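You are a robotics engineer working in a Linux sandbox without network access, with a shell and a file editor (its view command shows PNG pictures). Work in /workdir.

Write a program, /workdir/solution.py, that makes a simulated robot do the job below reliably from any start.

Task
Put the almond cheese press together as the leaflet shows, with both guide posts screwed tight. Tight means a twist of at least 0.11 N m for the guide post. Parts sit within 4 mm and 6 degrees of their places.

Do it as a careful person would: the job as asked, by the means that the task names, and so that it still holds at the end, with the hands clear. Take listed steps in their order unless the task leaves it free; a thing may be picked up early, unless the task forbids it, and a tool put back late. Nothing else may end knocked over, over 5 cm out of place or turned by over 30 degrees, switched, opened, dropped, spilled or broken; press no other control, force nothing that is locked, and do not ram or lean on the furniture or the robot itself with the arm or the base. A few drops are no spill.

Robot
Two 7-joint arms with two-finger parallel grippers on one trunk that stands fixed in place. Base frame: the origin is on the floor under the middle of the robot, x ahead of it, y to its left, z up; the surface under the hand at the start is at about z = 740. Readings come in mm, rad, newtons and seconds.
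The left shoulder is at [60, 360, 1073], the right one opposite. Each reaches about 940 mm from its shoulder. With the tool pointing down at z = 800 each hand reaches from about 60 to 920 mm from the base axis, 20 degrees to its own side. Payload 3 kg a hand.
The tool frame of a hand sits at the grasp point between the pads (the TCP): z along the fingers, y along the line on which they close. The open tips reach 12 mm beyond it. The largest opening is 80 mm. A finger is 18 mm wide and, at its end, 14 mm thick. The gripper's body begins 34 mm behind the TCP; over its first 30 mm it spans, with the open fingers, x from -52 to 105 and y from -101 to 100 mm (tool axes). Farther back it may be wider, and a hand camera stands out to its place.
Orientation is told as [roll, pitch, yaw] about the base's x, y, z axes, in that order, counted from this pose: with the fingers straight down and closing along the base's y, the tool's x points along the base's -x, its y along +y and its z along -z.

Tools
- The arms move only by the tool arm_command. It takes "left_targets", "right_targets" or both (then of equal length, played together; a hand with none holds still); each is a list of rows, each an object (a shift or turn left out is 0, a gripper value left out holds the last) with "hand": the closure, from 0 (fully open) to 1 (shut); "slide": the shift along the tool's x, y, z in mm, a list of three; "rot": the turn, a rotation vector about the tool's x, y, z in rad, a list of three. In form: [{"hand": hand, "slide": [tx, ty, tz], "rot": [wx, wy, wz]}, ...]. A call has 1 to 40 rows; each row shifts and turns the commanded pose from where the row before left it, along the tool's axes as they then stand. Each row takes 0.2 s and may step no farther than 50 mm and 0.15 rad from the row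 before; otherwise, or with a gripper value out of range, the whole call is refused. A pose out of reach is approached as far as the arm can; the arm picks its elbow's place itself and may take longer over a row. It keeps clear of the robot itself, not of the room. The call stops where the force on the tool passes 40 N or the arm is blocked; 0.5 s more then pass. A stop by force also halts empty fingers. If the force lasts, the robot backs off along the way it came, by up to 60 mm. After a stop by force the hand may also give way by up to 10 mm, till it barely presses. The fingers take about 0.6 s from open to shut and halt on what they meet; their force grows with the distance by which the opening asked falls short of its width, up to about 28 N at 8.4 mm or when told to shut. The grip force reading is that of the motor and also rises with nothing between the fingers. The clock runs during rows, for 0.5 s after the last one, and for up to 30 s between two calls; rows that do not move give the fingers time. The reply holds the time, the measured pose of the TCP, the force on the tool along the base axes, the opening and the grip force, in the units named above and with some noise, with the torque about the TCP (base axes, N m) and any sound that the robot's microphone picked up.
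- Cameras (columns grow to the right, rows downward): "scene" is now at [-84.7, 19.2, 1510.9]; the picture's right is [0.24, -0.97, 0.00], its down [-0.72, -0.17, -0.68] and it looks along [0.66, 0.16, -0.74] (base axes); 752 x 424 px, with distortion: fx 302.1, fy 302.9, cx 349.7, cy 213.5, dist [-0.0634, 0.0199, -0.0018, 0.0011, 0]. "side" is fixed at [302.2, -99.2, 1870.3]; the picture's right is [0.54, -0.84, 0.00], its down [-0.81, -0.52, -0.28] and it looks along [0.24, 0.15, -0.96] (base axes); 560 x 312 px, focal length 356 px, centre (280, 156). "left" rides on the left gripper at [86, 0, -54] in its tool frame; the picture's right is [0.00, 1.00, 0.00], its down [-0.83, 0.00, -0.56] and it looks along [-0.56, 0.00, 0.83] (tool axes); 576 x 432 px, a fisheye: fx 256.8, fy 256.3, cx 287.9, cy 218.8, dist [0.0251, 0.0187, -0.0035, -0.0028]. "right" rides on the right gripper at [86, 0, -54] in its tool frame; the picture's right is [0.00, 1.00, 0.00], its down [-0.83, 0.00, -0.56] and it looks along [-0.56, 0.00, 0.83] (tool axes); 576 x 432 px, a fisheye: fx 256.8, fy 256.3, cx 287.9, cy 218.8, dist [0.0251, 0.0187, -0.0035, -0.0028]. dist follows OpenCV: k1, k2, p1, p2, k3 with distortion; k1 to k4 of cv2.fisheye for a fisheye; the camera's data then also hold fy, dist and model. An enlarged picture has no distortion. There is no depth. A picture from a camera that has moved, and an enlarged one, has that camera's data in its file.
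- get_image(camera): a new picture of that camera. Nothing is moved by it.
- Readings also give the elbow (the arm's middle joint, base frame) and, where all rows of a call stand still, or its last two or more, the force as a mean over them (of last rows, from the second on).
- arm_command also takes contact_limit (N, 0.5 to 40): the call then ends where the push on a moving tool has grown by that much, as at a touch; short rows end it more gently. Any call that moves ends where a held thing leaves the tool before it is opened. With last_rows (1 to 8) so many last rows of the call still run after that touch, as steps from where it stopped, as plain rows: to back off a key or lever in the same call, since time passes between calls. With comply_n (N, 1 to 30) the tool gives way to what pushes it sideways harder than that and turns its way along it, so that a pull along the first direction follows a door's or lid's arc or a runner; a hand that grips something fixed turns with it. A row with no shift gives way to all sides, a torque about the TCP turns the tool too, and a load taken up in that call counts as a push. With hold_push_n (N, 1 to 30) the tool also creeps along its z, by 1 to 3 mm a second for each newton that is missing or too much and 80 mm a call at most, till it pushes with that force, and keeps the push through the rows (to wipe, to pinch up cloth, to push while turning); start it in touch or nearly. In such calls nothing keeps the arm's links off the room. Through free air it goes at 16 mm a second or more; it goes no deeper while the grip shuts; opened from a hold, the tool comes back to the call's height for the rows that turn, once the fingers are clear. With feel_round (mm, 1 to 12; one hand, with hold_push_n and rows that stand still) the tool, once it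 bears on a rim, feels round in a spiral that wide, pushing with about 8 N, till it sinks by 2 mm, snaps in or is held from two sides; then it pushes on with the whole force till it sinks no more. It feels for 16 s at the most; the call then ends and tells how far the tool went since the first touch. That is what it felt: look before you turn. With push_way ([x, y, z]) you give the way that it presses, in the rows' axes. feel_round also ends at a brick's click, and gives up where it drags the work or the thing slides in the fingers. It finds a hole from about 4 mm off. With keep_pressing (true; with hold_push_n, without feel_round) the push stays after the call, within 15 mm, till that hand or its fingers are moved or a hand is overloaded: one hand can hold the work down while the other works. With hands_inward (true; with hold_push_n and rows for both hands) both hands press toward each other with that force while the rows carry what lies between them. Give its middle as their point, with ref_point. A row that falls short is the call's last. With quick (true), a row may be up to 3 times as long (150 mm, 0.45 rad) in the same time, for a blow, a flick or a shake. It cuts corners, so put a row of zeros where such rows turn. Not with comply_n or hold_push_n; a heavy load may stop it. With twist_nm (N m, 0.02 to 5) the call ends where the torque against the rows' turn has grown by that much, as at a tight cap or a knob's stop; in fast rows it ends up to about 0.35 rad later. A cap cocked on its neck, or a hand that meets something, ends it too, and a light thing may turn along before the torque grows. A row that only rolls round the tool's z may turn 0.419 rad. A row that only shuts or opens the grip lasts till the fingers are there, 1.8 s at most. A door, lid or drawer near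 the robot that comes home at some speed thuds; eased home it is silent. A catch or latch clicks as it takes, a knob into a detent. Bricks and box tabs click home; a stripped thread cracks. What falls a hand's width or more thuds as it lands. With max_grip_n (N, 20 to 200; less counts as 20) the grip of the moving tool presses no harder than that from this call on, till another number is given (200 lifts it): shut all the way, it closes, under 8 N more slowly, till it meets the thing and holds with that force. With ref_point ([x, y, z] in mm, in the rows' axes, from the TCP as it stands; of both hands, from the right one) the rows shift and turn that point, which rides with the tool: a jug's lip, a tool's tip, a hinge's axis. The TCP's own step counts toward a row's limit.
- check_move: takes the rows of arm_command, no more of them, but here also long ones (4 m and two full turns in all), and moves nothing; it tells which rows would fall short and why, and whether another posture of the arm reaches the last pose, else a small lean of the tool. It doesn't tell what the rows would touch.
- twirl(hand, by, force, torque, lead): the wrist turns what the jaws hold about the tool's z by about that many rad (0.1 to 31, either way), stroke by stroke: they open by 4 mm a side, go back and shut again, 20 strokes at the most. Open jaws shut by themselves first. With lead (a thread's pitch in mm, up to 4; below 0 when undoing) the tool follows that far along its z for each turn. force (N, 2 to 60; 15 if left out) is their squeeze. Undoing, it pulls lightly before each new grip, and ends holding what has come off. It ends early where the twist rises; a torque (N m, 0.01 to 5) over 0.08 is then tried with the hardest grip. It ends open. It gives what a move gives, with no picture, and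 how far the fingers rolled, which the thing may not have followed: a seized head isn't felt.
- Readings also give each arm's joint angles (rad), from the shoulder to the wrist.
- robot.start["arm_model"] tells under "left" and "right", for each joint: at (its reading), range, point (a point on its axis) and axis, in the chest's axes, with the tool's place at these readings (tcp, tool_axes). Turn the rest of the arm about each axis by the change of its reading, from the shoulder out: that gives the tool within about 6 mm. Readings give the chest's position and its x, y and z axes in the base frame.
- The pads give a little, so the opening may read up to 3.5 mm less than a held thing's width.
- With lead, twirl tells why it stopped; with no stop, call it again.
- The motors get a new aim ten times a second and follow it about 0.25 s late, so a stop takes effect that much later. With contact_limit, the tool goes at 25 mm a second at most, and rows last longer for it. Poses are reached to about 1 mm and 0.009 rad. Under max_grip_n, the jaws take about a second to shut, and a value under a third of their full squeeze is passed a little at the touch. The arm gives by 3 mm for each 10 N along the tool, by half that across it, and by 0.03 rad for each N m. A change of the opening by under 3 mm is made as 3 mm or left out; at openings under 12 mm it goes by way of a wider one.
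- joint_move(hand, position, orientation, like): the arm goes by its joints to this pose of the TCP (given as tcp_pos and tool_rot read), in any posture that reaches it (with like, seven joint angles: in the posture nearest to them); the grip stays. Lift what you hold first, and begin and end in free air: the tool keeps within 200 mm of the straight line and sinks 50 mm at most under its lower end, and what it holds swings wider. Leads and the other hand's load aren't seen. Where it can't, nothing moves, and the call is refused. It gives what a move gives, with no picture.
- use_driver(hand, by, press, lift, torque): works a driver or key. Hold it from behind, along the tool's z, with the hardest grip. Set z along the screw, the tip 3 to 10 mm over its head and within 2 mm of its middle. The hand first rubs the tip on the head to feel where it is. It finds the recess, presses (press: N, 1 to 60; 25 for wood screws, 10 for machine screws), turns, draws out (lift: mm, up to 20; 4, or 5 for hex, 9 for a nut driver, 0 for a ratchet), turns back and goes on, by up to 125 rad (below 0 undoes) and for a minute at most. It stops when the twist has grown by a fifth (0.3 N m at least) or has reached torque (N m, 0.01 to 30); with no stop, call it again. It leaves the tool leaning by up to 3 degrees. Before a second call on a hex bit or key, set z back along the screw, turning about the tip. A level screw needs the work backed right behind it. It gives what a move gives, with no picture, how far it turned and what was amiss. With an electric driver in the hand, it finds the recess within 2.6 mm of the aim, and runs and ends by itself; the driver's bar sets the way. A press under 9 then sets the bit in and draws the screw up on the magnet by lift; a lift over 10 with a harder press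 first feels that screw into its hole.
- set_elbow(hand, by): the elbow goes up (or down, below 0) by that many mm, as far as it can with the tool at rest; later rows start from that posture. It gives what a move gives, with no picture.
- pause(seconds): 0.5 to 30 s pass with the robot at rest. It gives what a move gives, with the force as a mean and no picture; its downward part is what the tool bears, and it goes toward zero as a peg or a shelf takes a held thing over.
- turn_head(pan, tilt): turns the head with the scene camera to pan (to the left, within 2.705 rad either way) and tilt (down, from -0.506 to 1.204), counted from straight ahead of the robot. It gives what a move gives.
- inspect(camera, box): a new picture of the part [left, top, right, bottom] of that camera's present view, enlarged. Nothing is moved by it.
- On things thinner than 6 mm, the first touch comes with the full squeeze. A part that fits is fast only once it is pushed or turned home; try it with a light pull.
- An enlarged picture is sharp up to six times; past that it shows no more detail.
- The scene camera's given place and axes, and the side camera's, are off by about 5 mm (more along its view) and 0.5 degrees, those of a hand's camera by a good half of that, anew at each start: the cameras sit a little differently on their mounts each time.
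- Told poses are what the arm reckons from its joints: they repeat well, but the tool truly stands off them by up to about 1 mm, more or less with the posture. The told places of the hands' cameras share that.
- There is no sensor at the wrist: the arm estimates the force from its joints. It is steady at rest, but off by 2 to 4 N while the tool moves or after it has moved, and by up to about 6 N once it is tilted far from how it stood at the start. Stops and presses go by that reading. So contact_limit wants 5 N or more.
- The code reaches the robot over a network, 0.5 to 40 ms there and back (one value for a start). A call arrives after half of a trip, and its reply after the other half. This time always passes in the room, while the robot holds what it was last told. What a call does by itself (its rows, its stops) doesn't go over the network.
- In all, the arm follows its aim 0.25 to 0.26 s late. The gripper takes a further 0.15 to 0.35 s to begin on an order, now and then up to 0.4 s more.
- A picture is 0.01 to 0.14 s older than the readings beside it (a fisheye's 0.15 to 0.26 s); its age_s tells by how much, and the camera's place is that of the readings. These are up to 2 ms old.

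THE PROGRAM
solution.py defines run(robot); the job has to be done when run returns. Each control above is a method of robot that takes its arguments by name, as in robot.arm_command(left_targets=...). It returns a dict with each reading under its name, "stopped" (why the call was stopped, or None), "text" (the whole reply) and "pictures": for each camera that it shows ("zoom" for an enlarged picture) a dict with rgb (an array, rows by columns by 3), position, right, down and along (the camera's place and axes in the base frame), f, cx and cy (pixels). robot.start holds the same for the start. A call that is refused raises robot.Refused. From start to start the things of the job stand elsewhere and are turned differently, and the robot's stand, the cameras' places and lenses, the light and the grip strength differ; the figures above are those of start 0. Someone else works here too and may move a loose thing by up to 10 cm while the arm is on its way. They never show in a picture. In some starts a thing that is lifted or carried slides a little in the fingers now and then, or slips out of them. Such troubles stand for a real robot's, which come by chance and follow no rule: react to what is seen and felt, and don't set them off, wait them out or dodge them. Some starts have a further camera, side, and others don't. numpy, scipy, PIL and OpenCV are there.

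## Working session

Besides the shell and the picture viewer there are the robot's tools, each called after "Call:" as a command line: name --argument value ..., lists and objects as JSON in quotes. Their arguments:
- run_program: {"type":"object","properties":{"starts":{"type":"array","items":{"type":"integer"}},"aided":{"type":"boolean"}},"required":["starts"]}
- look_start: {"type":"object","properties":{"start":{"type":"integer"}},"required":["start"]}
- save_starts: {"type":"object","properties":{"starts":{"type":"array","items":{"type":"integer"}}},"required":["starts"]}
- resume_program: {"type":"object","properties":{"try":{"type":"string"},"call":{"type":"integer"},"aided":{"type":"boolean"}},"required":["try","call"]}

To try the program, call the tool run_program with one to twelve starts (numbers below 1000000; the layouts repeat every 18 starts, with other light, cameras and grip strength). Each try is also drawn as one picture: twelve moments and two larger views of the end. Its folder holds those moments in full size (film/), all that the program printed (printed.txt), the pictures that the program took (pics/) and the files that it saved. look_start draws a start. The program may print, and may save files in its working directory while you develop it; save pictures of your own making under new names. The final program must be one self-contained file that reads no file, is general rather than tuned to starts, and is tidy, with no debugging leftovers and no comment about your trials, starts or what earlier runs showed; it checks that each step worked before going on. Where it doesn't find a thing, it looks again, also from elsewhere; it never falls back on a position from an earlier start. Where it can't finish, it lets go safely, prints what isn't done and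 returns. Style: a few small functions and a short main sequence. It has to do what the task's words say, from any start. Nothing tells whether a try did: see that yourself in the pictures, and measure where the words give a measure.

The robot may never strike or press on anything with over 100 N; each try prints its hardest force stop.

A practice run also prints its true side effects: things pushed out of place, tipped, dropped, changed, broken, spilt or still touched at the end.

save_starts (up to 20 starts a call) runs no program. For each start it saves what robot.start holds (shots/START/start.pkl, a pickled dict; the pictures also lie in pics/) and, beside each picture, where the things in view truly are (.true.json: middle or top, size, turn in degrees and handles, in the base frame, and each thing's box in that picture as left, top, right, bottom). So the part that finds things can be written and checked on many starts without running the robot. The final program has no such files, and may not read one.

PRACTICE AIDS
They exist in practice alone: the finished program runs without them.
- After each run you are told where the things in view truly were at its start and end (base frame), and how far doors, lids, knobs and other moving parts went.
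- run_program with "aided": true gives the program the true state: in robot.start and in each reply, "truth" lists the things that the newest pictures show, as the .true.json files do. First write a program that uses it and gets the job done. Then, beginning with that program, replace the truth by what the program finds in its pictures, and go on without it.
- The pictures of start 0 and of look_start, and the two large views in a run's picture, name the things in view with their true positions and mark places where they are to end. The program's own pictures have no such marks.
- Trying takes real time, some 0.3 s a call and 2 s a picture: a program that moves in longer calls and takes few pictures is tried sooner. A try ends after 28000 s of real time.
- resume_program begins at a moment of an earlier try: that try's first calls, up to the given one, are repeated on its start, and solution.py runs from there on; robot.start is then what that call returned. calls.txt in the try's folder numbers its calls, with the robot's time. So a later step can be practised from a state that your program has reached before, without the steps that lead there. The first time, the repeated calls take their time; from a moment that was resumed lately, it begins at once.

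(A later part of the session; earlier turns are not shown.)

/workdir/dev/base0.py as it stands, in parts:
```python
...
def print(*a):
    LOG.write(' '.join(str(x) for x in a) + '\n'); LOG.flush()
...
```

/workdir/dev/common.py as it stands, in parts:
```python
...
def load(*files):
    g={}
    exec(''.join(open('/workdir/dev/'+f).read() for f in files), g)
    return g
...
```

```bash
cd /workdir/dev && cat e_cell.py f_job.py z_dev.py
```

```text
# ---------------------------------------------------------------- the work place

class Cell:
    """The robot and what it knows of the table."""

    def __init__(self, robot):
        self.robot = robot
        self.arms = [Arm(robot, "left"), Arm(robot, "right")]
        self.press, self.loose = [], []
        self.bare = self.clutter = np.zeros((0, 3))
        self.correction = np.eye(4)

    def others(self, *things):
        return [t for t in self.press + self.loose if t not in things]

    def obstacles(self, *without):
        return np.vstack([self.clutter] + [t.surface() for t in self.others(*without)])


def clearance(thing, points):
    near = points[norm(points[:, :2] - thing.xy, axis=1) < 280]
    return thing.distance(near).min(initial=100.0)


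def body(arm, T):
    return Thing("hand", T, BODY + [Prism(130, 130, 140, 280, 65.0, *arm.wrist(T)[:2])])


def travel(cell, arm, goal):
    """Up, across and down, no higher than the hand and its load need to stay clear."""
    for other in cell.arms:
        if other is not arm and norm(other.T[:3, 3] - other.home[:3, 3]) > 20:
            travel(cell, other, other.home)
    points = cell.obstacles(arm.load)
    points = np.vstack([points, AREA[::7] + [0, 0, TABLE]])

    def clear(T):
        moving = [body(arm, T), Thing("hand", T, fingers(arm.opening))]
        if arm.load:
            moving.append(arm.load.at(T @ arm.hold))
        return all(clearance(thing, points) > 20 for thing in moving)

    for height in np.arange(min(arm.T[2, 3], goal[2, 3]), 1150, 15):
        ends = [lifted(T, max(0, height - T[2, 3])) for T in (arm.T, goal)]
        if all(clear(T) for T in arm.path(*ends, 25.0, 0.2)):
            break
    for T in (*ends, goal):
        arm.move(T)


def scene_views(cell):
    """With the arms aside: the head's whole picture and two enlarged halves of the table."""
    for arm in cell.arms:
        travel(cell, arm, arm.home)
    whole = cell.robot.get_image(camera="scene")["pictures"]["scene"]
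    pics = [whole]
    for span in ((-470, 180), (0, 640)):
        uv = pixels(whole, camera_pose(whole), np.array([[x, y, z] for x, z in ((300, 740), (980, 840)) for y in span]))
        box = np.r_[uv.min(0), uv.max(0)].clip(0, whole["rgb"].shape[1::-1] * 2)
        pics.append(cell.robot.inspect(camera="scene", box=[int(b) for b in box])["pictures"]["zoom"])
    return [View(pic, cell.correction) for pic in pics]


def calibrate_hand(cell, arm, base):
    """Find how the hand's camera sits on its mount, from views of the base from several sides."""
    x, y = base.xy - arm.shoulder[:2]
    views = []
    for turn, height in ((0, 1080), (-1.5, 980), (-0.7, 1040), (0, 970), (0.7, 1040), (1.5, 980)):
        T = pose(*base.xy, height, np.arctan2(y, x) + turn) @ pose(-150)
        if arm.reaches(T):
            travel(cell, arm, T)
            views.append(arm.look([base.at(base.T @ np.diag([1.2, 1.4, 1, 1]))]))
    base.T = settle(views[0], [base], [], 36, 0.06)[0] @ base.T
    base.T[2, 3] = TABLE
    move, fix, quality = refine(views, [base], base.T, [3, 3, 0, 0, 0, 0.02], [], (5, 3, 2, 1.2, 0.7),
                                [2, 2, 3, 0.005, 0.005, 0.005])
    if quality < 0.5:
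        raise Trouble(f"the {arm.side} camera does not see the base clearly")
    base.T, arm.correction = move @ base.T, arm.correction @ fix


def calibrate(cell):
    """Find the base, and from it how the three cameras truly sit."""
    for arm in cell.arms:
        arm.move(lifted(arm.T, max(0, 1080 - arm.T[2, 3])))
        arm.move(arm.home)
    cell.robot.turn_head(pan=0.12, tilt=0.82)
    _, *halves = scene_views(cell)
    found = detect(halves, "base", [])
    if not found:
        raise Trouble("the base is not to be seen")
    base, seen = found[0], found[0].T
    cell.press = [base]
    for arm in cell.arms[::-1]:
        calibrate_hand(cell, arm, base)
    eye = halves[0].T
    turn = Rotation.align_vectors(carry(inv(eye), base.T[None, :3, 3]), carry(inv(eye), seen[None, :3, 3]))[0]
    rough = twist(np.r_[0, 0, 0, turn.as_rotvec()])
    _, fix, _ = refine([corrected(v, rough) for v in halves], [base], base.T, np.zeros(6), [], (5, 3, 2, 1.2),
                       [5, 5, 10, 0.01, 0.01, 0.01])
    cell.correction = cell.correction @ rough @ fix


def survey(cell):
    """Find all loose things anew."""
    whole, *halves = scene_views(cell)
    before, known = cell.loose, list(cell.press)
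    for kind, count in COUNT.items():
        count -= sum(t.kind == kind for t in known)
        views = [whole] if kind == "leaflet" else halves
        hints = [t for t in before if t.kind == kind]
        if kind == "post":
            hints += [Thing(kind, t.T @ pose(x, 0, 14)) for t in known if t.kind == "stand" for x in (-32, 32)]
        found = confirm(itertools.product(views, hints), known)[:count]
        if len(found) < count:
            found += detect(views, kind, known + found)
        known += found[:count]
    cell.loose = known[len(cell.press):]
    cell.bare, cell.clutter = chart(halves, known)


# ---------------------------------------------------------------- planning

HOVER = 60.0
SPARE = 14.0
ENVELOPE = Prism(222, 80, 26, 195, 20.0)
Grasp = namedtuple("Grasp", "T width cost fitting")
# Where the fingers may take a part: (x, y, z, yaw) in its frame, its width there, a cost,
# and how far the hand may lean when it fits the part that way (None: only to set it aside).
HOLDS = {
    "post": [((0, 0, 143, 0), 20, 0, 0.0)],
    "tray": [((0, y, 22, 0), 1, 0, 0.3) for y in (-38.7, 38.7)],
    "mould": [((0, 0, 42, 0), 58, 0, 0.3)],
    "follower": [((0, 0, 70, 0), 24, 0, 0.3)],
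    "board": [((x, 0, 16, 0), 52, abs(x) / 30, 0.3) for x in (-24, -12, 0, 12, 24)]
    + [((48, 0, 33, yaw), 10, 1, None) for yaw in np.radians([-120, -105, -90, -75, -60, 60, 75, 90, 105, 120])],
    "weight": [((0, 0, 19, 0), 54, 0, 0.3)],
    "bar": [((0, 0, 16, 0), 30, 0, 0.3)] + [((x, 0, 16, 0), 30, abs(x) / 30, None) for x in (-60, -30, 30, 60)],
}


@lru_cache(None)
def grasps(kind):
    points = Thing(kind, np.eye(4)).surface()
    options = [Grasp(pose(*place, pitch), width, cost + 3 * abs(pitch), most is not None and abs(pitch) <= most)
               for place, width, cost, most in HOLDS[kind] for pitch in (0, 0.15, -0.15, 0.3, -0.3, 0.45, 0.6, 0.75)]
    return [g for g in options if clearance(Thing("hand", g.T, BODY), points) > 4]


def stance(arm, kind, T, grasp, points):
    """The best way to hold a part at T by the grasp: (cost, the part's pose turned to suit)."""
    best = np.inf, None
    for yaw in np.radians(np.arange(0, 360, 15 if kind in ROUND else 180)):
        hand = T @ pose(yaw=yaw) @ grasp.T
        cost = 2 * lean(hand) + 0.1 * arm.roll(hand) ** 2 + max(0, arm.stretch(hand) - 680) / 25
        if cost < best[0] and lean(hand) < 0.9 and arm.reaches(hand) and arm.reaches(lifted(hand, HOVER)):
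            tips = Thing("hand", hand, fingers(min(80, grasp.width + SPARE)))
            room, tip_room = clearance(body(arm, hand), points), clearance(tips, points)
            cost += max(0, 25 - room) / 8 + max(0, 12 - tip_room) / 8
            if cost < best[0] and room > 5 and tip_room > 2:
                best = cost, T @ pose(yaw=yaw)
    return best


Plan = namedtuple("Plan", "cost arm grasp start end")


def plan(cell, part, start, ends, into_press):
    """The best way for one hand to carry a part from start to one of the ends, or None."""
    points, best = cell.obstacles(part), Plan(np.inf, None, None, None, None)
    crowd = np.vstack([points, carry(cell.press[0].T, skin(ENVELOPE))]) if into_press else points
    for grasp, arm in itertools.product(sorted(grasps(part.kind), key=lambda g: g.cost), cell.arms):
        if grasp.cost > best.cost or into_press and not grasp.fitting:
            continue
        taking, first = stance(arm, part.kind, start, grasp, crowd)
        for extra, end in ends:
            if grasp.cost + taking + extra < best.cost:
                putting, last = stance(arm, part.kind, end, grasp, points)
                if grasp.cost + taking + extra + putting < best.cost:
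                    best = Plan(grasp.cost + taking + extra + putting, arm, grasp, first, last)
    return best if best.arm else None


def free_spots(cell, part):
    """Places on the bare table, between the arms, where the part could wait: (cost, pose)."""
    taken, bare = cKDTree(cell.obstacles(part)[:, :2]), cKDTree(cell.bare[:, :2])
    spots = []
    for x, y, yaw in itertools.product(range(350, 651, 25), range(-200, 351, 25),
                                       [0] if part.kind in ROUND else np.radians(range(0, 180, 30))):
        T = pose(x, y, TABLE, yaw)
        foot = carry(T, outline(part.solids[0], 9.0)[0])[:, :2]
        room = taken.query(foot)[0].min()
        if room > 25 and np.mean(bare.query(foot)[0] < 10) > 0.5 and foot[:, 0].min() > 310:
            spots.append((max(0, 70 - room) / 15 + norm([x - 500, y - 50]) / 300 + abs(np.cos(yaw)) / 3, T))
    return sorted(spots, key=lambda spot: spot[0])[:12]


# ---------------------------------------------------------------- handling

def glance(cell, arm, part):
    """Bring the part and its neighbours up to date from the hand's wide view."""
    view = arm.look()
    for thing in [part] + [t for t in cell.others(part, *cell.press) if t.distance(arm.T[None, :3, 3]) < 200]:
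        others = cell.others(thing)
        moved = thing.at(settle(view, [thing], others, 12)[0] @ thing.T)
        if likeness(view, moved, others) > 0.4:
            thing.T = moved.T
        elif thing is part:
            raise Trouble(f"the {part.kind} is not where it was")


def check_hold(arm, width):
    """Make sure that the load is in the fingers, and find how it sits there."""
    part = arm.load
    part.T = arm.T @ arm.hold
    view = arm.look([part])
    if arm.opening > width - 5:
        grid = grid_of((6, 1.5), 0, (9, 1.5), 0, (0.12, 0.015), 0)
        rough = search(view, [part], arm.T, grid)
        fine, _, quality = refine([view], shifted([part], rough), arm.T,
                                  [2, 0.5, 2, 0.01, 0.03, 0.01 * (part.kind not in ROUND)])
        if quality > 0.4:
            part.T = fine @ rough @ part.T
            arm.hold = inv(arm.T) @ part.T
            return
    arm.load = None
    raise Trouble(f"the {part.kind} is not in the fingers")


def take(cell, part, way):
    arm, grasp = way.arm, way.grasp
    part.T = way.start
    arm.grip(grasp.width + SPARE)
    travel(cell, arm, lifted(part.T @ grasp.T, HOVER))
    glance(cell, arm, part)
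    arm.move(lifted(part.T @ grasp.T, HOVER), 0.8)
    if arm.lower(part.T @ grasp.T) > 3:
        raise Trouble(f"the fingers met something on the way to the {part.kind}")
    arm.grip(0)
    arm.load, arm.hold = part, inv(arm.T) @ part.T
    arm.go(lifted(arm.T, 30), 8.0)
    check_hold(arm, grasp.width)


def release(arm, width):
    arm.load.T = arm.T @ arm.hold
    arm.grip(width + SPARE)
    arm.load = None
    arm.move(lifted(arm.T, HOVER))


def set_down(cell, way):
    arm = way.arm
    travel(cell, arm, lifted(way.end @ inv(arm.hold), 25))
    check_hold(arm, way.grasp.width)
    arm.move(lifted(way.end @ inv(arm.hold), 25))
    arm.lower(lifted(way.end @ inv(arm.hold), -1))
    part = arm.load
    release(arm, way.grasp.width)
    glance(cell, arm, part)


def set_aside(cell, part, slot=None):
    """Bring a part to a free spot; with a slot, to one from where it can be fitted."""
    spots = free_spots(cell, part)
    if slot is not None:
        spots = [(cost + way.cost, T) for cost, T in spots if (way := plan(cell, part, T, [(0, slot)], True))]
    way = plan(cell, part, part.T, spots, False)
    if not way:
        raise Trouble(f"no hand can get at the {part.kind}")
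    take(cell, part, way)
    set_down(cell, way)


# ---------------------------------------------------------------- the press

# Each step: the part, what carries it, its place on that, and how far it goes down once it is in.
Step = namedtuple("Step", "kind support height depth")
STEPS = {"post": Step("post", "base", 26, 13), "tray": Step("tray", "base", 26, 5), "mould": Step("mould", "tray", 1.2, 23),
         "follower": Step("follower", "mould", 3, 52), "board": Step("board", "base", 79, 90),
         "weight": Step("weight", "board", 16, 26), "bar": Step("bar", "base", 177.5, 18)}


def sight(cell, arm, support, above):
    """Measure the support from beside the place, where the load hides little of it."""
    def seen(T):
        eye = (T @ arm.mount)
        points = edges([support], eye[:3, 3], cell.others(support, arm.load) + [arm.load.at(T @ arm.hold)])[0]
        return np.sum(norm(pixels(arm.lens, eye, points) - [288, 216], axis=1) < 175)

    options = [above @ pose(x, y) for x, y in ((0, 0), (-30, 0), (-30, 45), (-30, -45), (-50, 80), (-50, -80))]
    options = [lifted(T, above[2, 3] - T[2, 3]) for T in options]
    points = cell.obstacles(arm.load)
    options = [T for T in options if arm.reaches(T) and clearance(body(arm, T), points) > 10] or [above]
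    travel(cell, arm, max(options, key=seen))
    arm.load.T = arm.T @ arm.hold
    view = arm.look([support])
    move, quality = settle(view, [support], cell.others(support))
    if quality < 0.4:
        raise Trouble(f"the {support.kind} is not where it was")
    for thing in cell.press:
        thing.T = move @ thing.T


def screw(arm):
    for _ in range(4):
        reply = arm.read(arm.robot.twirl(hand=arm.side, by=30, force=20, torque=0.2, lead=1.25))
        if "twist" in reply["text"]:
            break


def insert(cell, way, support, depth):
    arm, part = way.arm, way.arm.load
    place = inv(support.T) @ way.end
    sight(cell, arm, support, lifted(way.end @ inv(arm.hold), depth + 25))
    travel(cell, arm, lifted(support.T @ place @ inv(arm.hold), depth + 25))
    check_hold(arm, way.grasp.width)
    goal = support.T @ place @ inv(arm.hold)
    arm.move(lifted(goal, depth + 6), 0.5)
    left = arm.lower(lifted(goal, -1.5))
    if part.kind == "post":
        screw(arm)
    release(arm, way.grasp.width)
    part.T = support.T @ place
    view = arm.look([part])
    others = cell.others(part)
    move, _, quality = refine([view], [part], part.T, [2, 2, 2, 0.02, 0.02, 0.02], others)
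    part.T = move @ part.T
    cell.loose.remove(part)
    cell.press.append(part)


def fit(cell, kind, support, x):
    step = STEPS[kind]
    slot = support.T @ pose(x, 0, step.height)
    part = min((t for t in cell.loose if t.kind == kind), key=lambda t: norm(t.xy - slot[:2, 3]))
    way = plan(cell, part, part.T, [(0, slot)], True)
    if not way:
        set_aside(cell, part, slot)
        way = plan(cell, part, part.T, [(0, slot)], True)
    take(cell, part, way)
    insert(cell, way, support, step.depth)
    return part


def run(robot):
    cell = Cell(robot)
    calibrate(cell)
    survey(cell)
    base = cell.press[0]
    side = np.sign(-base.T[1, 0])
    for kind in ("board", "bar"):
        part, slot = next(t for t in cell.loose if t.kind == kind), base.T @ pose(z=STEPS[kind].height)
        if not plan(cell, part, part.T, [(0, slot)], True):
            set_aside(cell, part, slot)
    for x in (100, -100):
        fit(cell, "post", base, side * x)
    tray = fit(cell, "tray", base, 0)
    moulds = [fit(cell, "mould", tray, x) for x in (-36, 36)]
    for mould in moulds:
        fit(cell, "follower", mould, 0)
    board = fit(cell, "board", base, 0)
    for x in (-48, 48):
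        fit(cell, "weight", board, x)
    fit(cell, "bar", base, 0)
    for arm in cell.arms:
        travel(cell, arm, arm.home)


# ================================================================ development only
import functools, pickle, time, traceback
LOG = open('log.txt', 'w')
NAMES = {'press base': 'base', 'drip tray': 'tray', 'cheese mould': 'mould', 'follower': 'follower', 'iron weight': 'weight',
         'pressing board': 'board', 'tie bar': 'bar', 'guide post': 'post', 'peg block': 'stand', 'cheese press leaflet': 'leaflet'}
DEV = {'n': 0, 'depth': 0, 'truth': [], 'pic': 0, 'fit': 0}
np.set_printoptions(precision=2, suppress=True, linewidth=200)


def log(*a):
    LOG.write('  ' * DEV['depth'] + ' '.join(str(x) for x in a) + '\n'); LOG.flush()


def pv(T):
    r = Rotation.from_matrix(T[:3, :3]).as_euler('xyz')
    return '(%.1f %.1f %.1f | %.3f %.3f %.3f)' % (*T[:3, 3], *r[::-1])


def tv(T):
    return '[%.2f %.2f %.2f | %.4f %.4f %.4f]' % (*T[:3, 3], *Rotation.from_matrix(T[:3, :3]).as_rotvec())


def vs_truth(t):
    c = [q for q in DEV['truth'] if NAMES.get(q['name']) == t.kind]
    if not c or t.kind == 'leaflet':
        return ''
    q = min(c, key=lambda q: norm(np.array(q['centre'][:2]) - t.xy))
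    return 'TRUE %s z%s yaw %s tilt %s err %s' % (q['centre'][:2], q['foot_top_z'], q['yaw'], q['tilt'], t.xy - q['centre'][:2])


def show(x):
    if isinstance(x, Thing): return x.kind + pv(x.T)
    if isinstance(x, Arm): return x.side
    if isinstance(x, Cell): return ''
    if type(x).__name__ == 'Plan': return 'Plan(%.2f %s g%s w%s from %s to %s)' % (x.cost, x.arm.side, pv(x.grasp.T), x.grasp.width, pv(x.start), pv(x.end))
    if isinstance(x, np.ndarray) and x.shape == (4, 4): return pv(x)
    return str(x)[:120]


class Spy:
    def __init__(s, robot):
        s._r, s.start, s.Refused = robot, robot.start, robot.Refused
        DEV['truth'] = robot.start.get('truth', [])

    def __getattr__(s, name):
        def call(**kw):
            r = getattr(s._r, name)(**kw)
            DEV['n'] += 1
            if r.get('truth'):
                DEV['truth'] = r['truth']
            side = kw.get('hand') or next((k[:-8] for k in kw if k.endswith('_targets')), None)
            opts = {k: v for k, v in kw.items() if not k.endswith('_targets')}
            if name in ('get_image', 'inspect'):
                DEV['pic'] += 1
                log('#%d' % DEV['n'], name, opts, 'pic', DEV['pic'])
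            elif side and side + '_tcp_pos' in r:
                rows = kw.get(side + '_targets', [])
                if rows != [{}] or r['stopped']:
                    log('#%d t%.0f' % (DEV['n'], r['t']), name[:5], side[0], len(rows), opts or '', r[side + '_tcp_pos'], r[side + '_tool_rot'], 'F', r[side + '_contact_force'],
                        'w', r[side + '_grip_width'], r[side + '_finger_force'], r['stopped'] or '')
                extra = [l for l in r['text'].splitlines() if not l.startswith(('left_', 'right_', 't:', 'chest', 'head pan')) and 'joints allow' not in l]
                if extra: log('   TEXT', ' / '.join(extra)[:700])
            else:
                log('#%d' % DEV['n'], name, opts, r.get('text', '')[:100].replace('\n', ' '))
            return r
        return call


def traced(name):
    f = globals()[name]
    @functools.wraps(f)
    def g(*a, **k):
        log('>', name, *[show(x) for x in a]); DEV['depth'] += 1
        try:
            return f(*a, **k)
        except Trouble as e:
            log('!! TROUBLE', e); raise
        finally:
            DEV['depth'] -= 1
            if name == 'survey':
                for t in a[0].press + a[0].loose: log('   ', show(t), vs_truth(t))
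            if name == 'calibrate':
                log('corr', [tv(x.correction) for x in a[0].arms + [a[0]]])
            if name == 'check_hold':
                log('hold', pv(a[0].hold))
    globals()[name] = g


for _n in ('calibrate', 'calibrate_hand', 'survey', 'glance', 'check_hold', 'take', 'release', 'set_down', 'set_aside', 'sight', 'screw', 'insert', 'fit',
           'verify', 'recover', 'seat', 'put_back'):
    if _n in globals(): traced(_n)

_refine = refine
def refine(views, things, frame, sigma, others=(), *a, **k):
    move, fix, q = _refine(views, things, frame, sigma, others, *a, **k)
    names = [f.name for f in traceback.extract_stack()]
    if 'confirm' not in names:
        t = things[0].at(move @ things[0].T)
        v = corrected(views[0], fix)
        DEV['fit'] += 1
        log('fit%d' % DEV['fit'], show(t), 'd', tv(inv(things[0].T) @ t.T), 'q %.2f like %.2f' % (q, likeness(v, t, others)), vs_truth(t))
        im = cv2.resize(v.pic['rgb'], None, fx=1.5, fy=1.5)
        for u in v.edges(shifted(things, move), others)[1]:
            cv2.circle(im, tuple(int(x) for x in ((u + 0.5) * 1.5 - 0.5) * 8), 8, (255, 0, 255), -1, cv2.LINE_AA, 3)
        cv2.putText(im, 'fit%d %s q%.2f' % (DEV['fit'], t.kind, q), (5, 22), 0, 0.8, (255, 255, 0), 2)
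        cv2.imwrite('fit%03d.jpg' % DEV['fit'], im[..., ::-1], [cv2.IMWRITE_JPEG_QUALITY, 85])
    return move, fix, q


_run = run
def run(robot):
    t0 = time.time()
    try:
        _run(Spy(robot))
    except Exception:
        log(traceback.format_exc()); print(traceback.format_exc()[-600:])
    print('real %.0f s cpu %.0f s' % (time.time() - t0, time.process_time()))
```

```bash
cd /workdir; cat dev/x2.py dev/x1.py dev/mont.py dev/show.py dev/common.py dev/t_plan.py; ls runs runs/010_* | head -80; ls start0 start0/pics; nproc; free -g
```

```text
def _run(robot):
    cell = Cell(robot); calibrate(cell); survey(cell)
    out = {'corr': [a.correction for a in cell.arms], 'truth': robot.start['truth'], 'shots': []}
    done = set()
    for t in sorted(cell.press + cell.loose, key=lambda t: t.xy[0]):
        if t.kind in done or t.kind in ('leaflet',): continue
        done.add(t.kind)
        arm = cell.arms[0] if t.xy[1] > -60 else cell.arms[1]
        az = np.arctan2(*(t.xy - arm.shoulder[:2])[::-1]); top = t.surface()[:, 2].max(); mid = (top + t.T[2, 3]) / 2
        pts = cell.obstacles()
        for turn, pitch, back, up in ((0, 0, 0, 40), (1.3, 0, -50, 70), (-1.3, 0, 10, 30), (-0.5, -0.6, 30, 45), (0.5, -0.6, 50, 30), (1.2, -0.5, 40, 50), (-1.2, -0.5, 40, 50), (0, -0.8, 60, 55)):
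            if t.kind not in ROUND: back += 20; up += 30
            for extra in (0, 20, 40):
                T = pose(*t.xy, top + up + extra, az + turn) @ pose(-back, 0, 0, 0, pitch)
                if arm.reaches(T) and clearance(body(arm, T), pts) > 15 and clearance(Thing('hand', T, fingers(80)), pts) > 12 and body(arm, T).surface()[:, 2].min() > 755:
                    travel(cell, arm, T); v = arm.look([t])
                    out['shots'].append(dict(kind=t.kind, T=t.T, pic=v.pic, corr=arm.correction, hand=arm.T, opening=arm.opening, things=[(o.kind, o.T) for o in cell.others(t)]))
                    break
    pickle.dump(out, open('shots.pkl', 'wb'))
def run(robot):
    robot = Spy(robot)
    arm = Arm(robot, 'left')
    C = [arm.T.copy()]
    def to(goal, step=35, tag='', extra=0):
        tool = [T @ FLIP for T in arm.path(C[0], goal, step)]
        steps = [inv(a) @ b for a, b in zip(tool, tool[1:])]
        rows = [{"slide": s[:3, 3].tolist(), "rot": Rotation.from_matrix(s[:3, :3]).as_rotvec().tolist()} for s in steps]
        r = arm.read(robot._r.arm_command(left_targets=rows + [{}] * extra)); C[0] = goal
        log(tag, 'err', arm.T[:3, 3] - goal[:3, 3], Rotation.from_matrix(arm.T[:3, :3] @ goal[:3, :3].T).as_rotvec() * 1000, 'foot', (carry(arm.T, np.array([0, 0, -143.])) - carry(goal, np.array([0, 0, -143.]))), r['left_joint angles'])
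    P = pose(560, 200, 1000, -1.2)
    to(P, tag='big')
    for i in range(3): to(P, tag='still', extra=5)
    for i in range(8): to(pose(0.4 * (i + 1)) @ P, tag='x+0.4')
    for i in range(6): to(pose(3.2, 0.4 * (i + 1)) @ P, tag='y+0.4')
    for k, d in enumerate([(40, 0), (-40, 0), (0, 40), (0, -40)]):
        to(pose(*d, 60) @ P, tag='away'); to(lifted(P, 60), tag='back')
        for z in (40, 20, 10, 5, 0): to(lifted(P, z), 3, tag='down%d' % z)
    for k, d in enumerate([(0.1, 0), (-0.1, 0), (0, 0.1), (0, -0.1)]):
        to(P @ pose(0, 0, 60, 0, *d), tag='tilt'); to(lifted(P, 60), tag='back'); to(lifted(P, 60), tag='wait', extra=10)
        for z in (20, 0): to(lifted(P, z), 3, tag='down%d' % z)
import sys
from PIL import Image
# usage: mont.py out cols scale files...
out, cols, sc = sys.argv[1], int(sys.argv[2]), float(sys.argv[3])
ims=[Image.open(f).convert('RGB') for f in sys.argv[4:]]
ims=[i.resize((int(i.width*sc),int(i.height*sc))) for i in ims]
W=max(i.width for i in ims);H=max(i.height for i in ims)
rows=(len(ims)+cols-1)//cols
o=Image.new('RGB',(W*cols,H*rows))
for j,i in enumerate(ims): o.paste(i,((j%cols)*W,(j//cols)*H))
o.save(out)
import sys, pickle, numpy as np, cv2
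d=pickle.load(open(sys.argv[1],'rb')); cols=int(sys.argv[2]); sc=float(sys.argv[3])
ims=[]
for n in sys.argv[4:]:
    im=d[n]['pic']['rgb'].copy(); im=cv2.resize(im,None,fx=sc,fy=sc,interpolation=cv2.INTER_AREA)
    cv2.putText(im,n,(5,15),0,0.5,(255,255,0),1); ims.append(im)
W=max(i.shape[1] for i in ims);H=max(i.shape[0] for i in ims)
o=np.zeros((H*((len(ims)+cols-1)//cols),W*cols,3),np.uint8)
for j,i in enumerate(ims): o[j//cols*H:j//cols*H+i.shape[0], j%cols*W:j%cols*W+i.shape[1]]=i
cv2.imwrite('/workdir/pics/m.png',o[...,::-1])
import json, glob, pickle, time, sys
NAMES={'press base':'base','drip tray':'tray','cheese mould':'mould','follower':'follower','iron weight':'weight','pressing board':'board','tie bar':'bar','guide post':'post','peg block':'stand','cheese press leaflet':'leaflet'}
def load(*files):
    g={}
    exec(''.join(open('/workdir/dev/'+f).read() for f in files), g)
    return g
def truth(n):
    things={}
    for f in glob.glob(f'/workdir/shots/{n%18}/pics/*.true.json'):
        for t in json.load(open(f))['things']:
            if t['name'] in NAMES: things[(t['name'],tuple(t['centre']))]=t
    return list(things.values())
from common import *
G=load('a_geom.py','b_vision.py','c_find.py','d_arm.py','e_cell.py','f_job.py')
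globals().update(G)
class Fake:
    def __init__(s,n): s.start=pickle.load(open(f'/workdir/shots/{n}/start.pkl','rb'))
def world(n):
    cell=Cell(Fake(n))
    for t in truth(n):
        k=NAMES[t['name']]; y=np.radians(t['yaw'])
        T=pose(*t['centre'][:2],t['foot_top_z'][0],y)
        if k=='leaflet': T=T@pose(0,-96.5,2,roll=np.radians(60))
        (cell.press if k=='base' else cell.loose).append(Thing(k,T))
    cell.bare=AREA[(AREA[:,1]>-440)&(AREA[:,0]>290)][::3]+[0,0,740]
    cl=[np.zeros((0,3))]
    for f in glob.glob(f'/workdir/shots/{n}/pics/*scene.true.json'):
        for t in json.load(open(f))['things']:
            if t['name'] not in NAMES and 'leaflet' not in t['name']:
                cl.append(Thing('x',pose(*t['centre'][:2],t['foot_top_z'][0],np.radians(t['yaw'])),[Prism(*t['size'][:2],0,t['size'][2],1.0)]).surface())
    cell.clutter=np.vstack(cl)
    return cell
def d(w): return '%s p%.2f x%.0f c%.1f'%(w.arm.side[0],Rotation.from_matrix(w.grasp.T[:3,:3]).as_euler('xyz')[1],w.grasp.T[0,3],w.cost)
def take(cell,part,way): out.append(part.kind[:3]+'['+d(way)+']'); cell.cur=part
def set_down(cell,way): cell.cur.T=way.end; out.append('@%d,%d'%tuple(way.end[:2,3]))
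def insert(cell,way,support,depth): cell.cur.T=way.end; cell.loose.remove(cell.cur); cell.press.append(cell.cur)
G.update(take=take,set_down=set_down,insert=insert,calibrate=lambda c:0,survey=lambda c:0,travel=lambda *a:0)
if __name__=='__main__':
  for n in range(int(sys.argv[1]),18,2):
    out=[]; t0=time.time(); c=world(n); G['Cell']=lambda r:c
    try: G['run'](None)
    except Exception as e: out.append('FAIL %r'%e)
    print(n,'%.0fs'%(time.time()-t0),' '.join(out),flush=True)
runs:
002_start0
003_start0
004_start0
005_start0
006_start0
007_start19
007_start20
007_start21
007_start22
007_start23
007_start24
007_start25
007_start26
007_start27
007_start29
007_start32
007_start34
008_start0
008_start1
009_start1
010_start0
010_start1

runs/010_start0:
calls.txt
film
film.png
fit001.jpg
fit002.jpg
fit003.jpg
fit004.jpg
fit005.jpg
log.txt
pics
printed.txt
solution.py

runs/010_start1:
calls.txt
film
film.png
fit001.jpg
fit002.jpg
fit003.jpg
fit004.jpg
fit005.jpg
log.txt
pics
printed.txt
solution.py
start0:
pics

start0/pics:
000_left.json
000_left.png
000_right.json
000_right.png
000_scene.json
000_scene.png
000_side.json
000_side.png
2
               total        used        free      shared  buff/cache   available
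Mem:               3           0           3           0           0           3
Swap:              0           0           0
```

View /workdir/start0/pics/000_scene.png

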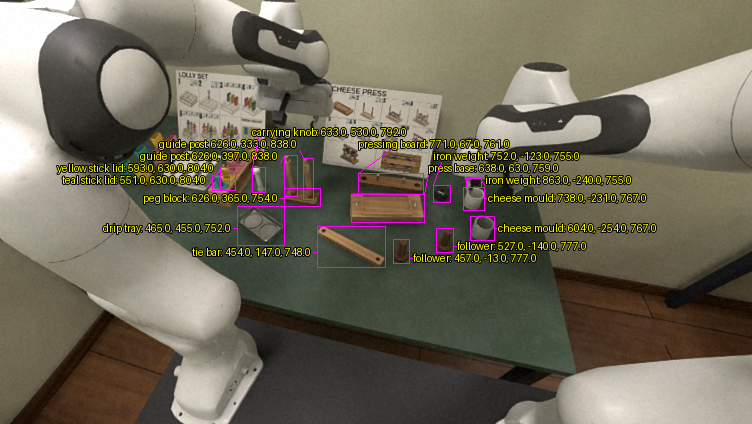

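```bash
cd /workdir; ls runs/010_start0/pics | head -100; ls runs/010_start1/pics | wc -l; cat runs/010_start0/pics/$(ls runs/010_start0/pics | grep zoom | grep json | tail -1); tail -30 runs/010_start0/log.txt
```

```text
000_left.json
000_left.png
000_right.json
000_right.png
000_scene.json
000_scene.png
000_side.json
000_side.png
006_scene.json
006_scene.png
007_zoom.json
007_zoom.png
008_zoom.json
008_zoom.png
012_zoom.json
012_zoom.png
015_zoom.json
015_zoom.png
019_zoom.json
019_zoom.png
022_zoom.json
022_zoom.png
026_zoom.json
026_zoom.png
029_zoom.json
029_zoom.png
036_zoom.json
036_zoom.png
040_zoom.json
040_zoom.png
043_zoom.json
043_zoom.png
047_zoom.json
047_zoom.png
050_zoom.json
050_zoom.png
054_zoom.json
054_zoom.png
057_scene.json
057_scene.png
058_zoom.json
058_zoom.png
059_zoom.json
059_zoom.png
063_zoom.json
063_zoom.png
066_zoom.json
066_zoom.png
070_zoom.json
070_zoom.png
074_zoom.json
074_zoom.png
078_zoom.json
078_zoom.png
54
{"position": [475.1, 307.3, 841.4], "right": [0.9921, -0.1255, -0.0014], "down": [-0.0561, -0.4532, 0.8897], "along": [-0.1124, -0.8825, -0.4566], "f": 476.6, "cx": 201.9, "cy": 458.4, "age_s": 0.185}#53 t96 arm_c l 10  [475.5, 168.8, 855.1] [0.0, -0.002, 0.805] F [-2.1, -1.4, -2.2] w 79.9 0.2 
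#55 inspect {'camera': 'left', 'box': [166, 10, 372, 289]} pic 20
#56 t101 arm_c l 20  [461.3, 176.0, 815.5] [-0.004, 0.0, -1.8] F [0.2, -1.4, 0.2] w 79.9 0.0 
#58 inspect {'camera': 'left', 'box': [245, 47, 366, 365]} pic 21
#59 t107 arm_c l 20  [409.3, 108.2, 835.8] [-0.003, -0.501, 0.712] F [0.7, -0.5, -3.1] w 79.9 0.2 
#61 inspect {'camera': 'left', 'box': [125, 54, 367, 272]} pic 22
#62 t112 arm_c l 19  [461.2, 206.9, 835.5] [0.0, -0.501, -1.7] F [-0.6, -1.2, -0.2] w 79.9 0.2 
#64 inspect {'camera': 'left', 'box': [241, 29, 403, 277]} pic 23
#65 t115 arm_c l 9  [459.5, 73.3, 846.8] [0.003, -0.204, -1.122] F [0.6, -1.2, -1.6] w 79.9 0.1 
   TEXT left hand out of reach, approached as far as the arm can: row 6 (row 6: joint 6, 7 at its end (1 is at the shoulder); short by 13.0 mm and 0.07 rad)
#66 t115 arm_c l 4  [459.1, 71.6, 846.0] [0.004, -0.206, -1.11] F [0.5, -1.2, -2.4] w 79.9 0.1 
   TEXT left hand out of reach, approached as far as the arm can: row 1 (row 1: joint 6, 7 at its end (1 is at the shoulder); short by 19.0 mm and 0.087 rad)
#67 t116 arm_c l 4  [458.4, 69.7, 844.8] [0.004, -0.206, -1.103] F [0.6, -0.1, 0.1] w 79.9 0.1 
   TEXT left hand out of reach, approached as far as the arm can: row 1 (row 1: joint 6, 7 at its end (1 is at the shoulder); short by 19.0 mm and 0.087 rad)
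#68 t117 arm_c l 4  [457.4, 67.6, 845.0] [0.009, -0.208, -1.087] F [0.9, -0.3, -0.1] w 79.9 0.1 
   TEXT left hand out of reach, approached as far as the arm can: row 1 (row 1: joint 6, 7 at its end (1 is at the shoulder); short by 19.0 mm and 0.087 rad)
Traceback (most recent call last):
  File "solution.py", line 1067, in run
    _run(Spy(robot))
    ~~~~^^^^^^^^^^^^
  File "solution.py", line 1086, in _run
    travel(cell, arm, T); v = arm.look([t])
    ~~~~~~^^^^^^^^^^^^^^
  File "solution.py", line 632, in travel
    arm.move(T)
    ~~~~~~~~^^^
  File "solution.py", line 563, in move
    raise Trouble(f"the {self.side} hand fell short")
<run_path>.Trouble: the left hand fell short
```

```bash
cd /workdir; ls runs/010_start1/pics/*zoom.png | tail -8; python3 dev/mont.py pics/m.png 4 0.7 $(ls runs/010_start0/pics/*zoom.png | tail -5) $(ls runs/010_start1/pics/*zoom.png | tail -3); python3 - <<'E'
import pickle
d=pickle.load(open('/workdir/runs/005_start0/shots.pkl','rb'))
print([(k,v['pic']['rgb'].shape) for k,v in d.items()])
s=pickle.load(open('/workdir/shots/0/start.pkl','rb'))
import pprint; pprint.pprint(s['arm_model']['left'],width=200,compact=True)
E
```

```text
runs/010_start1/pics/055_zoom.png
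runs/010_start1/pics/060_zoom.png
runs/010_start1/pics/061_zoom.png
runs/010_start1/pics/065_zoom.png
runs/010_start1/pics/068_zoom.png
runs/010_start1/pics/072_zoom.png
runs/010_start1/pics/076_zoom.png
runs/010_start1/pics/087_zoom.pngTraceback (most recent call last):
  File "<stdin>", line 3, in <module>
IndexError: only integers, slices (`:`), ellipsis (`...`), numpy.newaxis (`None`) and integer or boolean arrays are valid indices
```

View /workdir/pics/m.png

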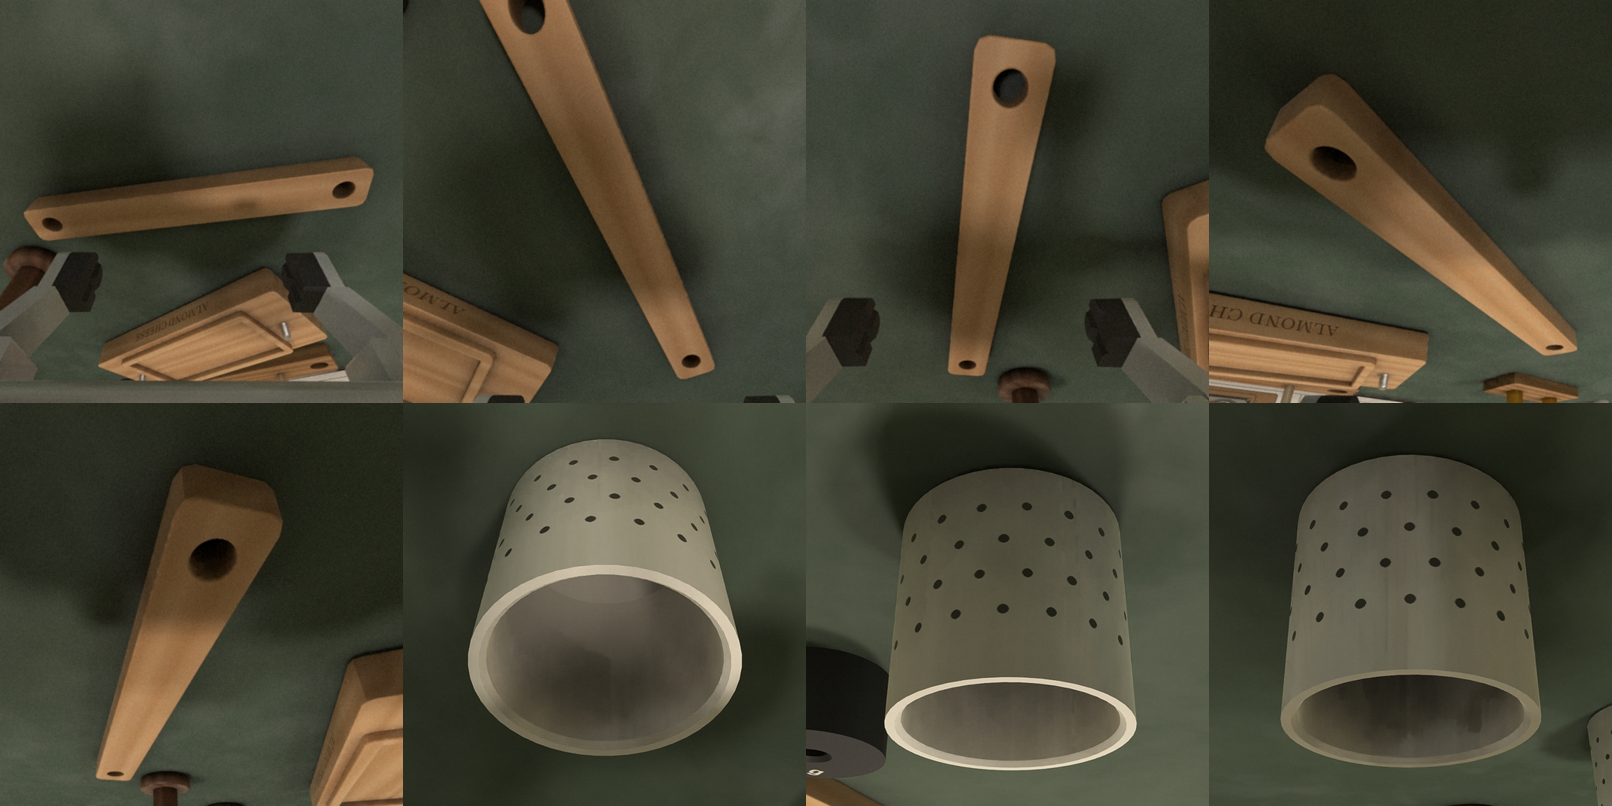

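```bash
cd /workdir; python3 - <<'E'
import pickle
d=pickle.load(open('/workdir/runs/005_start0/shots.pkl','rb'))
for k,v in d.items():
    try: print(k,v['pic']['rgb'].shape, list(v.keys()))
    except Exception as e: print(k,type(v))
s=pickle.load(open('/workdir/shots/0/start.pkl','rb'))
import pprint; pprint.pprint(s['arm_model']['left'],width=200,compact=True)
E
```

```text
weight_0.0_60 (576, 576, 3) ['pic', 'side', 'p', 'R']
weight_0.8_60 (576, 576, 3) ['pic', 'side', 'p', 'R']
weight_-0.8_60 (576, 576, 3) ['pic', 'side', 'p', 'R']
mould_0.0_10 (576, 576, 3) ['pic', 'side', 'p', 'R']
mould_0.0_110 (576, 576, 3) ['pic', 'side', 'p', 'R']
mould_1.2_10 (576, 576, 3) ['pic', 'side', 'p', 'R']
mould_1.2_110 (576, 576, 3) ['pic', 'side', 'p', 'R']
follower_0.0_30 (576, 576, 3) ['pic', 'side', 'p', 'R']
follower_0.0_130 (576, 576, 3) ['pic', 'side', 'p', 'R']
follower_1.2_30 (576, 576, 3) ['pic', 'side', 'p', 'R']
follower_1.2_130 (576, 576, 3) ['pic', 'side', 'p', 'R']
bar_0.0_60 (576, 576, 3) ['pic', 'side', 'p', 'R']
bar_-1.2_60 (576, 576, 3) ['pic', 'side', 'p', 'R']
base_0.0_80 (576, 576, 3) ['pic', 'side', 'p', 'R']
base_0.9_80 (576, 576, 3) ['pic', 'side', 'p', 'R']
base_-0.9_80 (576, 576, 3) ['pic', 'side', 'p', 'R']
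stud_0.0_90 (576, 576, 3) ['pic', 'side', 'p', 'R']
stud_-1.2_90 (576, 576, 3) ['pic', 'side', 'p', 'R']
board_0.0_60 (576, 576, 3) ['pic', 'side', 'p', 'R']
board_0.0_200 (576, 576, 3) ['pic', 'side', 'p', 'R']
boardend_0.0_60 (576, 576, 3) ['pic', 'side', 'p', 'R']
boardend_0.0_150 (576, 576, 3) ['pic', 'side', 'p', 'R']
tray_0.0_30 (576, 576, 3) ['pic', 'side', 'p', 'R']
tray_-1.0_30 (576, 576, 3) ['pic', 'side', 'p', 'R']
tray_1.0_30 (576, 576, 3) ['pic', 'side', 'p', 'R']
tray_0.0_130 (576, 576, 3) ['pic', 'side', 'p', 'R']
post_0.0_40 (576, 576, 3) ['pic', 'side', 'p', 'R']
post_0.0_130 (576, 576, 3) ['pic', 'side', 'p', 'R']
post_-1.0_40 (576, 576, 3) ['pic', 'side', 'p', 'R']
post_-1.0_130 (576, 576, 3) ['pic', 'side', 'p', 'R']
posts_0.0_220 (576, 576, 3) ['pic', 'side', 'p', 'R']
handside (576, 576, 3) ['pic', 'side', 'p', 'R']
handfront (576, 576, 3) ['pic', 'side', 'p', 'R']
handback (576, 576, 3) ['pic', 'side', 'p', 'R']
finger (576, 576, 3) ['pic', 'side', 'p', 'R']
leaflet (576, 576, 3) ['pic', 'side', 'p', 'R']
Lp <class 'numpy.ndarray'>
{'at': [0.03718, -0.06999, 0.03211, 2.13454, 0.00192, 1.07739, 0.06754],
 'axis': [[0.0, 0.0, -1.0], [0.0372, 0.9993, 0.0], [0.0698, -0.0026, -0.9976], [0.0691, 0.9976, 0.0022], [-0.8785, 0.0598, 0.474], [0.0682, 0.9977, 0.0005], [0.0003, -0.0006, 1.0]],
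 'point': [[60.0, 360.0, 0.0], [60.0, 360.0, 0.0], [37.9, 360.8, 315.2], [120.0, 355.1, 321.0], [496.4, 329.3, 211.6], [496.4, 329.3, 211.6], [584.1, 323.3, 104.6]],
 'range': [[-2.86234, 2.86234], [-1.72788, 1.72788], [-2.86234, 2.86234], [0.10472, 3.03687], [-2.86234, 2.86234], [-0.57596, 3.12414], [-3.64774, 2.07694]],
 'slides': [False, False, False, False, False, False, False],
 'tcp': [584.1, 323.4, 4.6],
 'tool_axes': [[-1.0, 0.0008, 0.0003], [0.0008, 1.0, 0.0006], [-0.0003, 0.0006, -1.0]]}
```

```bash
cd /workdir; python3 dev/show.py runs/005_start0/shots.pkl 4 0.8 tray_0.0_30 tray_-1.0_30 tray_1.0_30 tray_0.0_130 post_0.0_40 post_-1.0_130 stud_0.0_90 base_0.9_80 boardend_0.0_60 boardend_0.0_150 follower_0.0_30 weight_0.0_60
```

```text
(no output)
```

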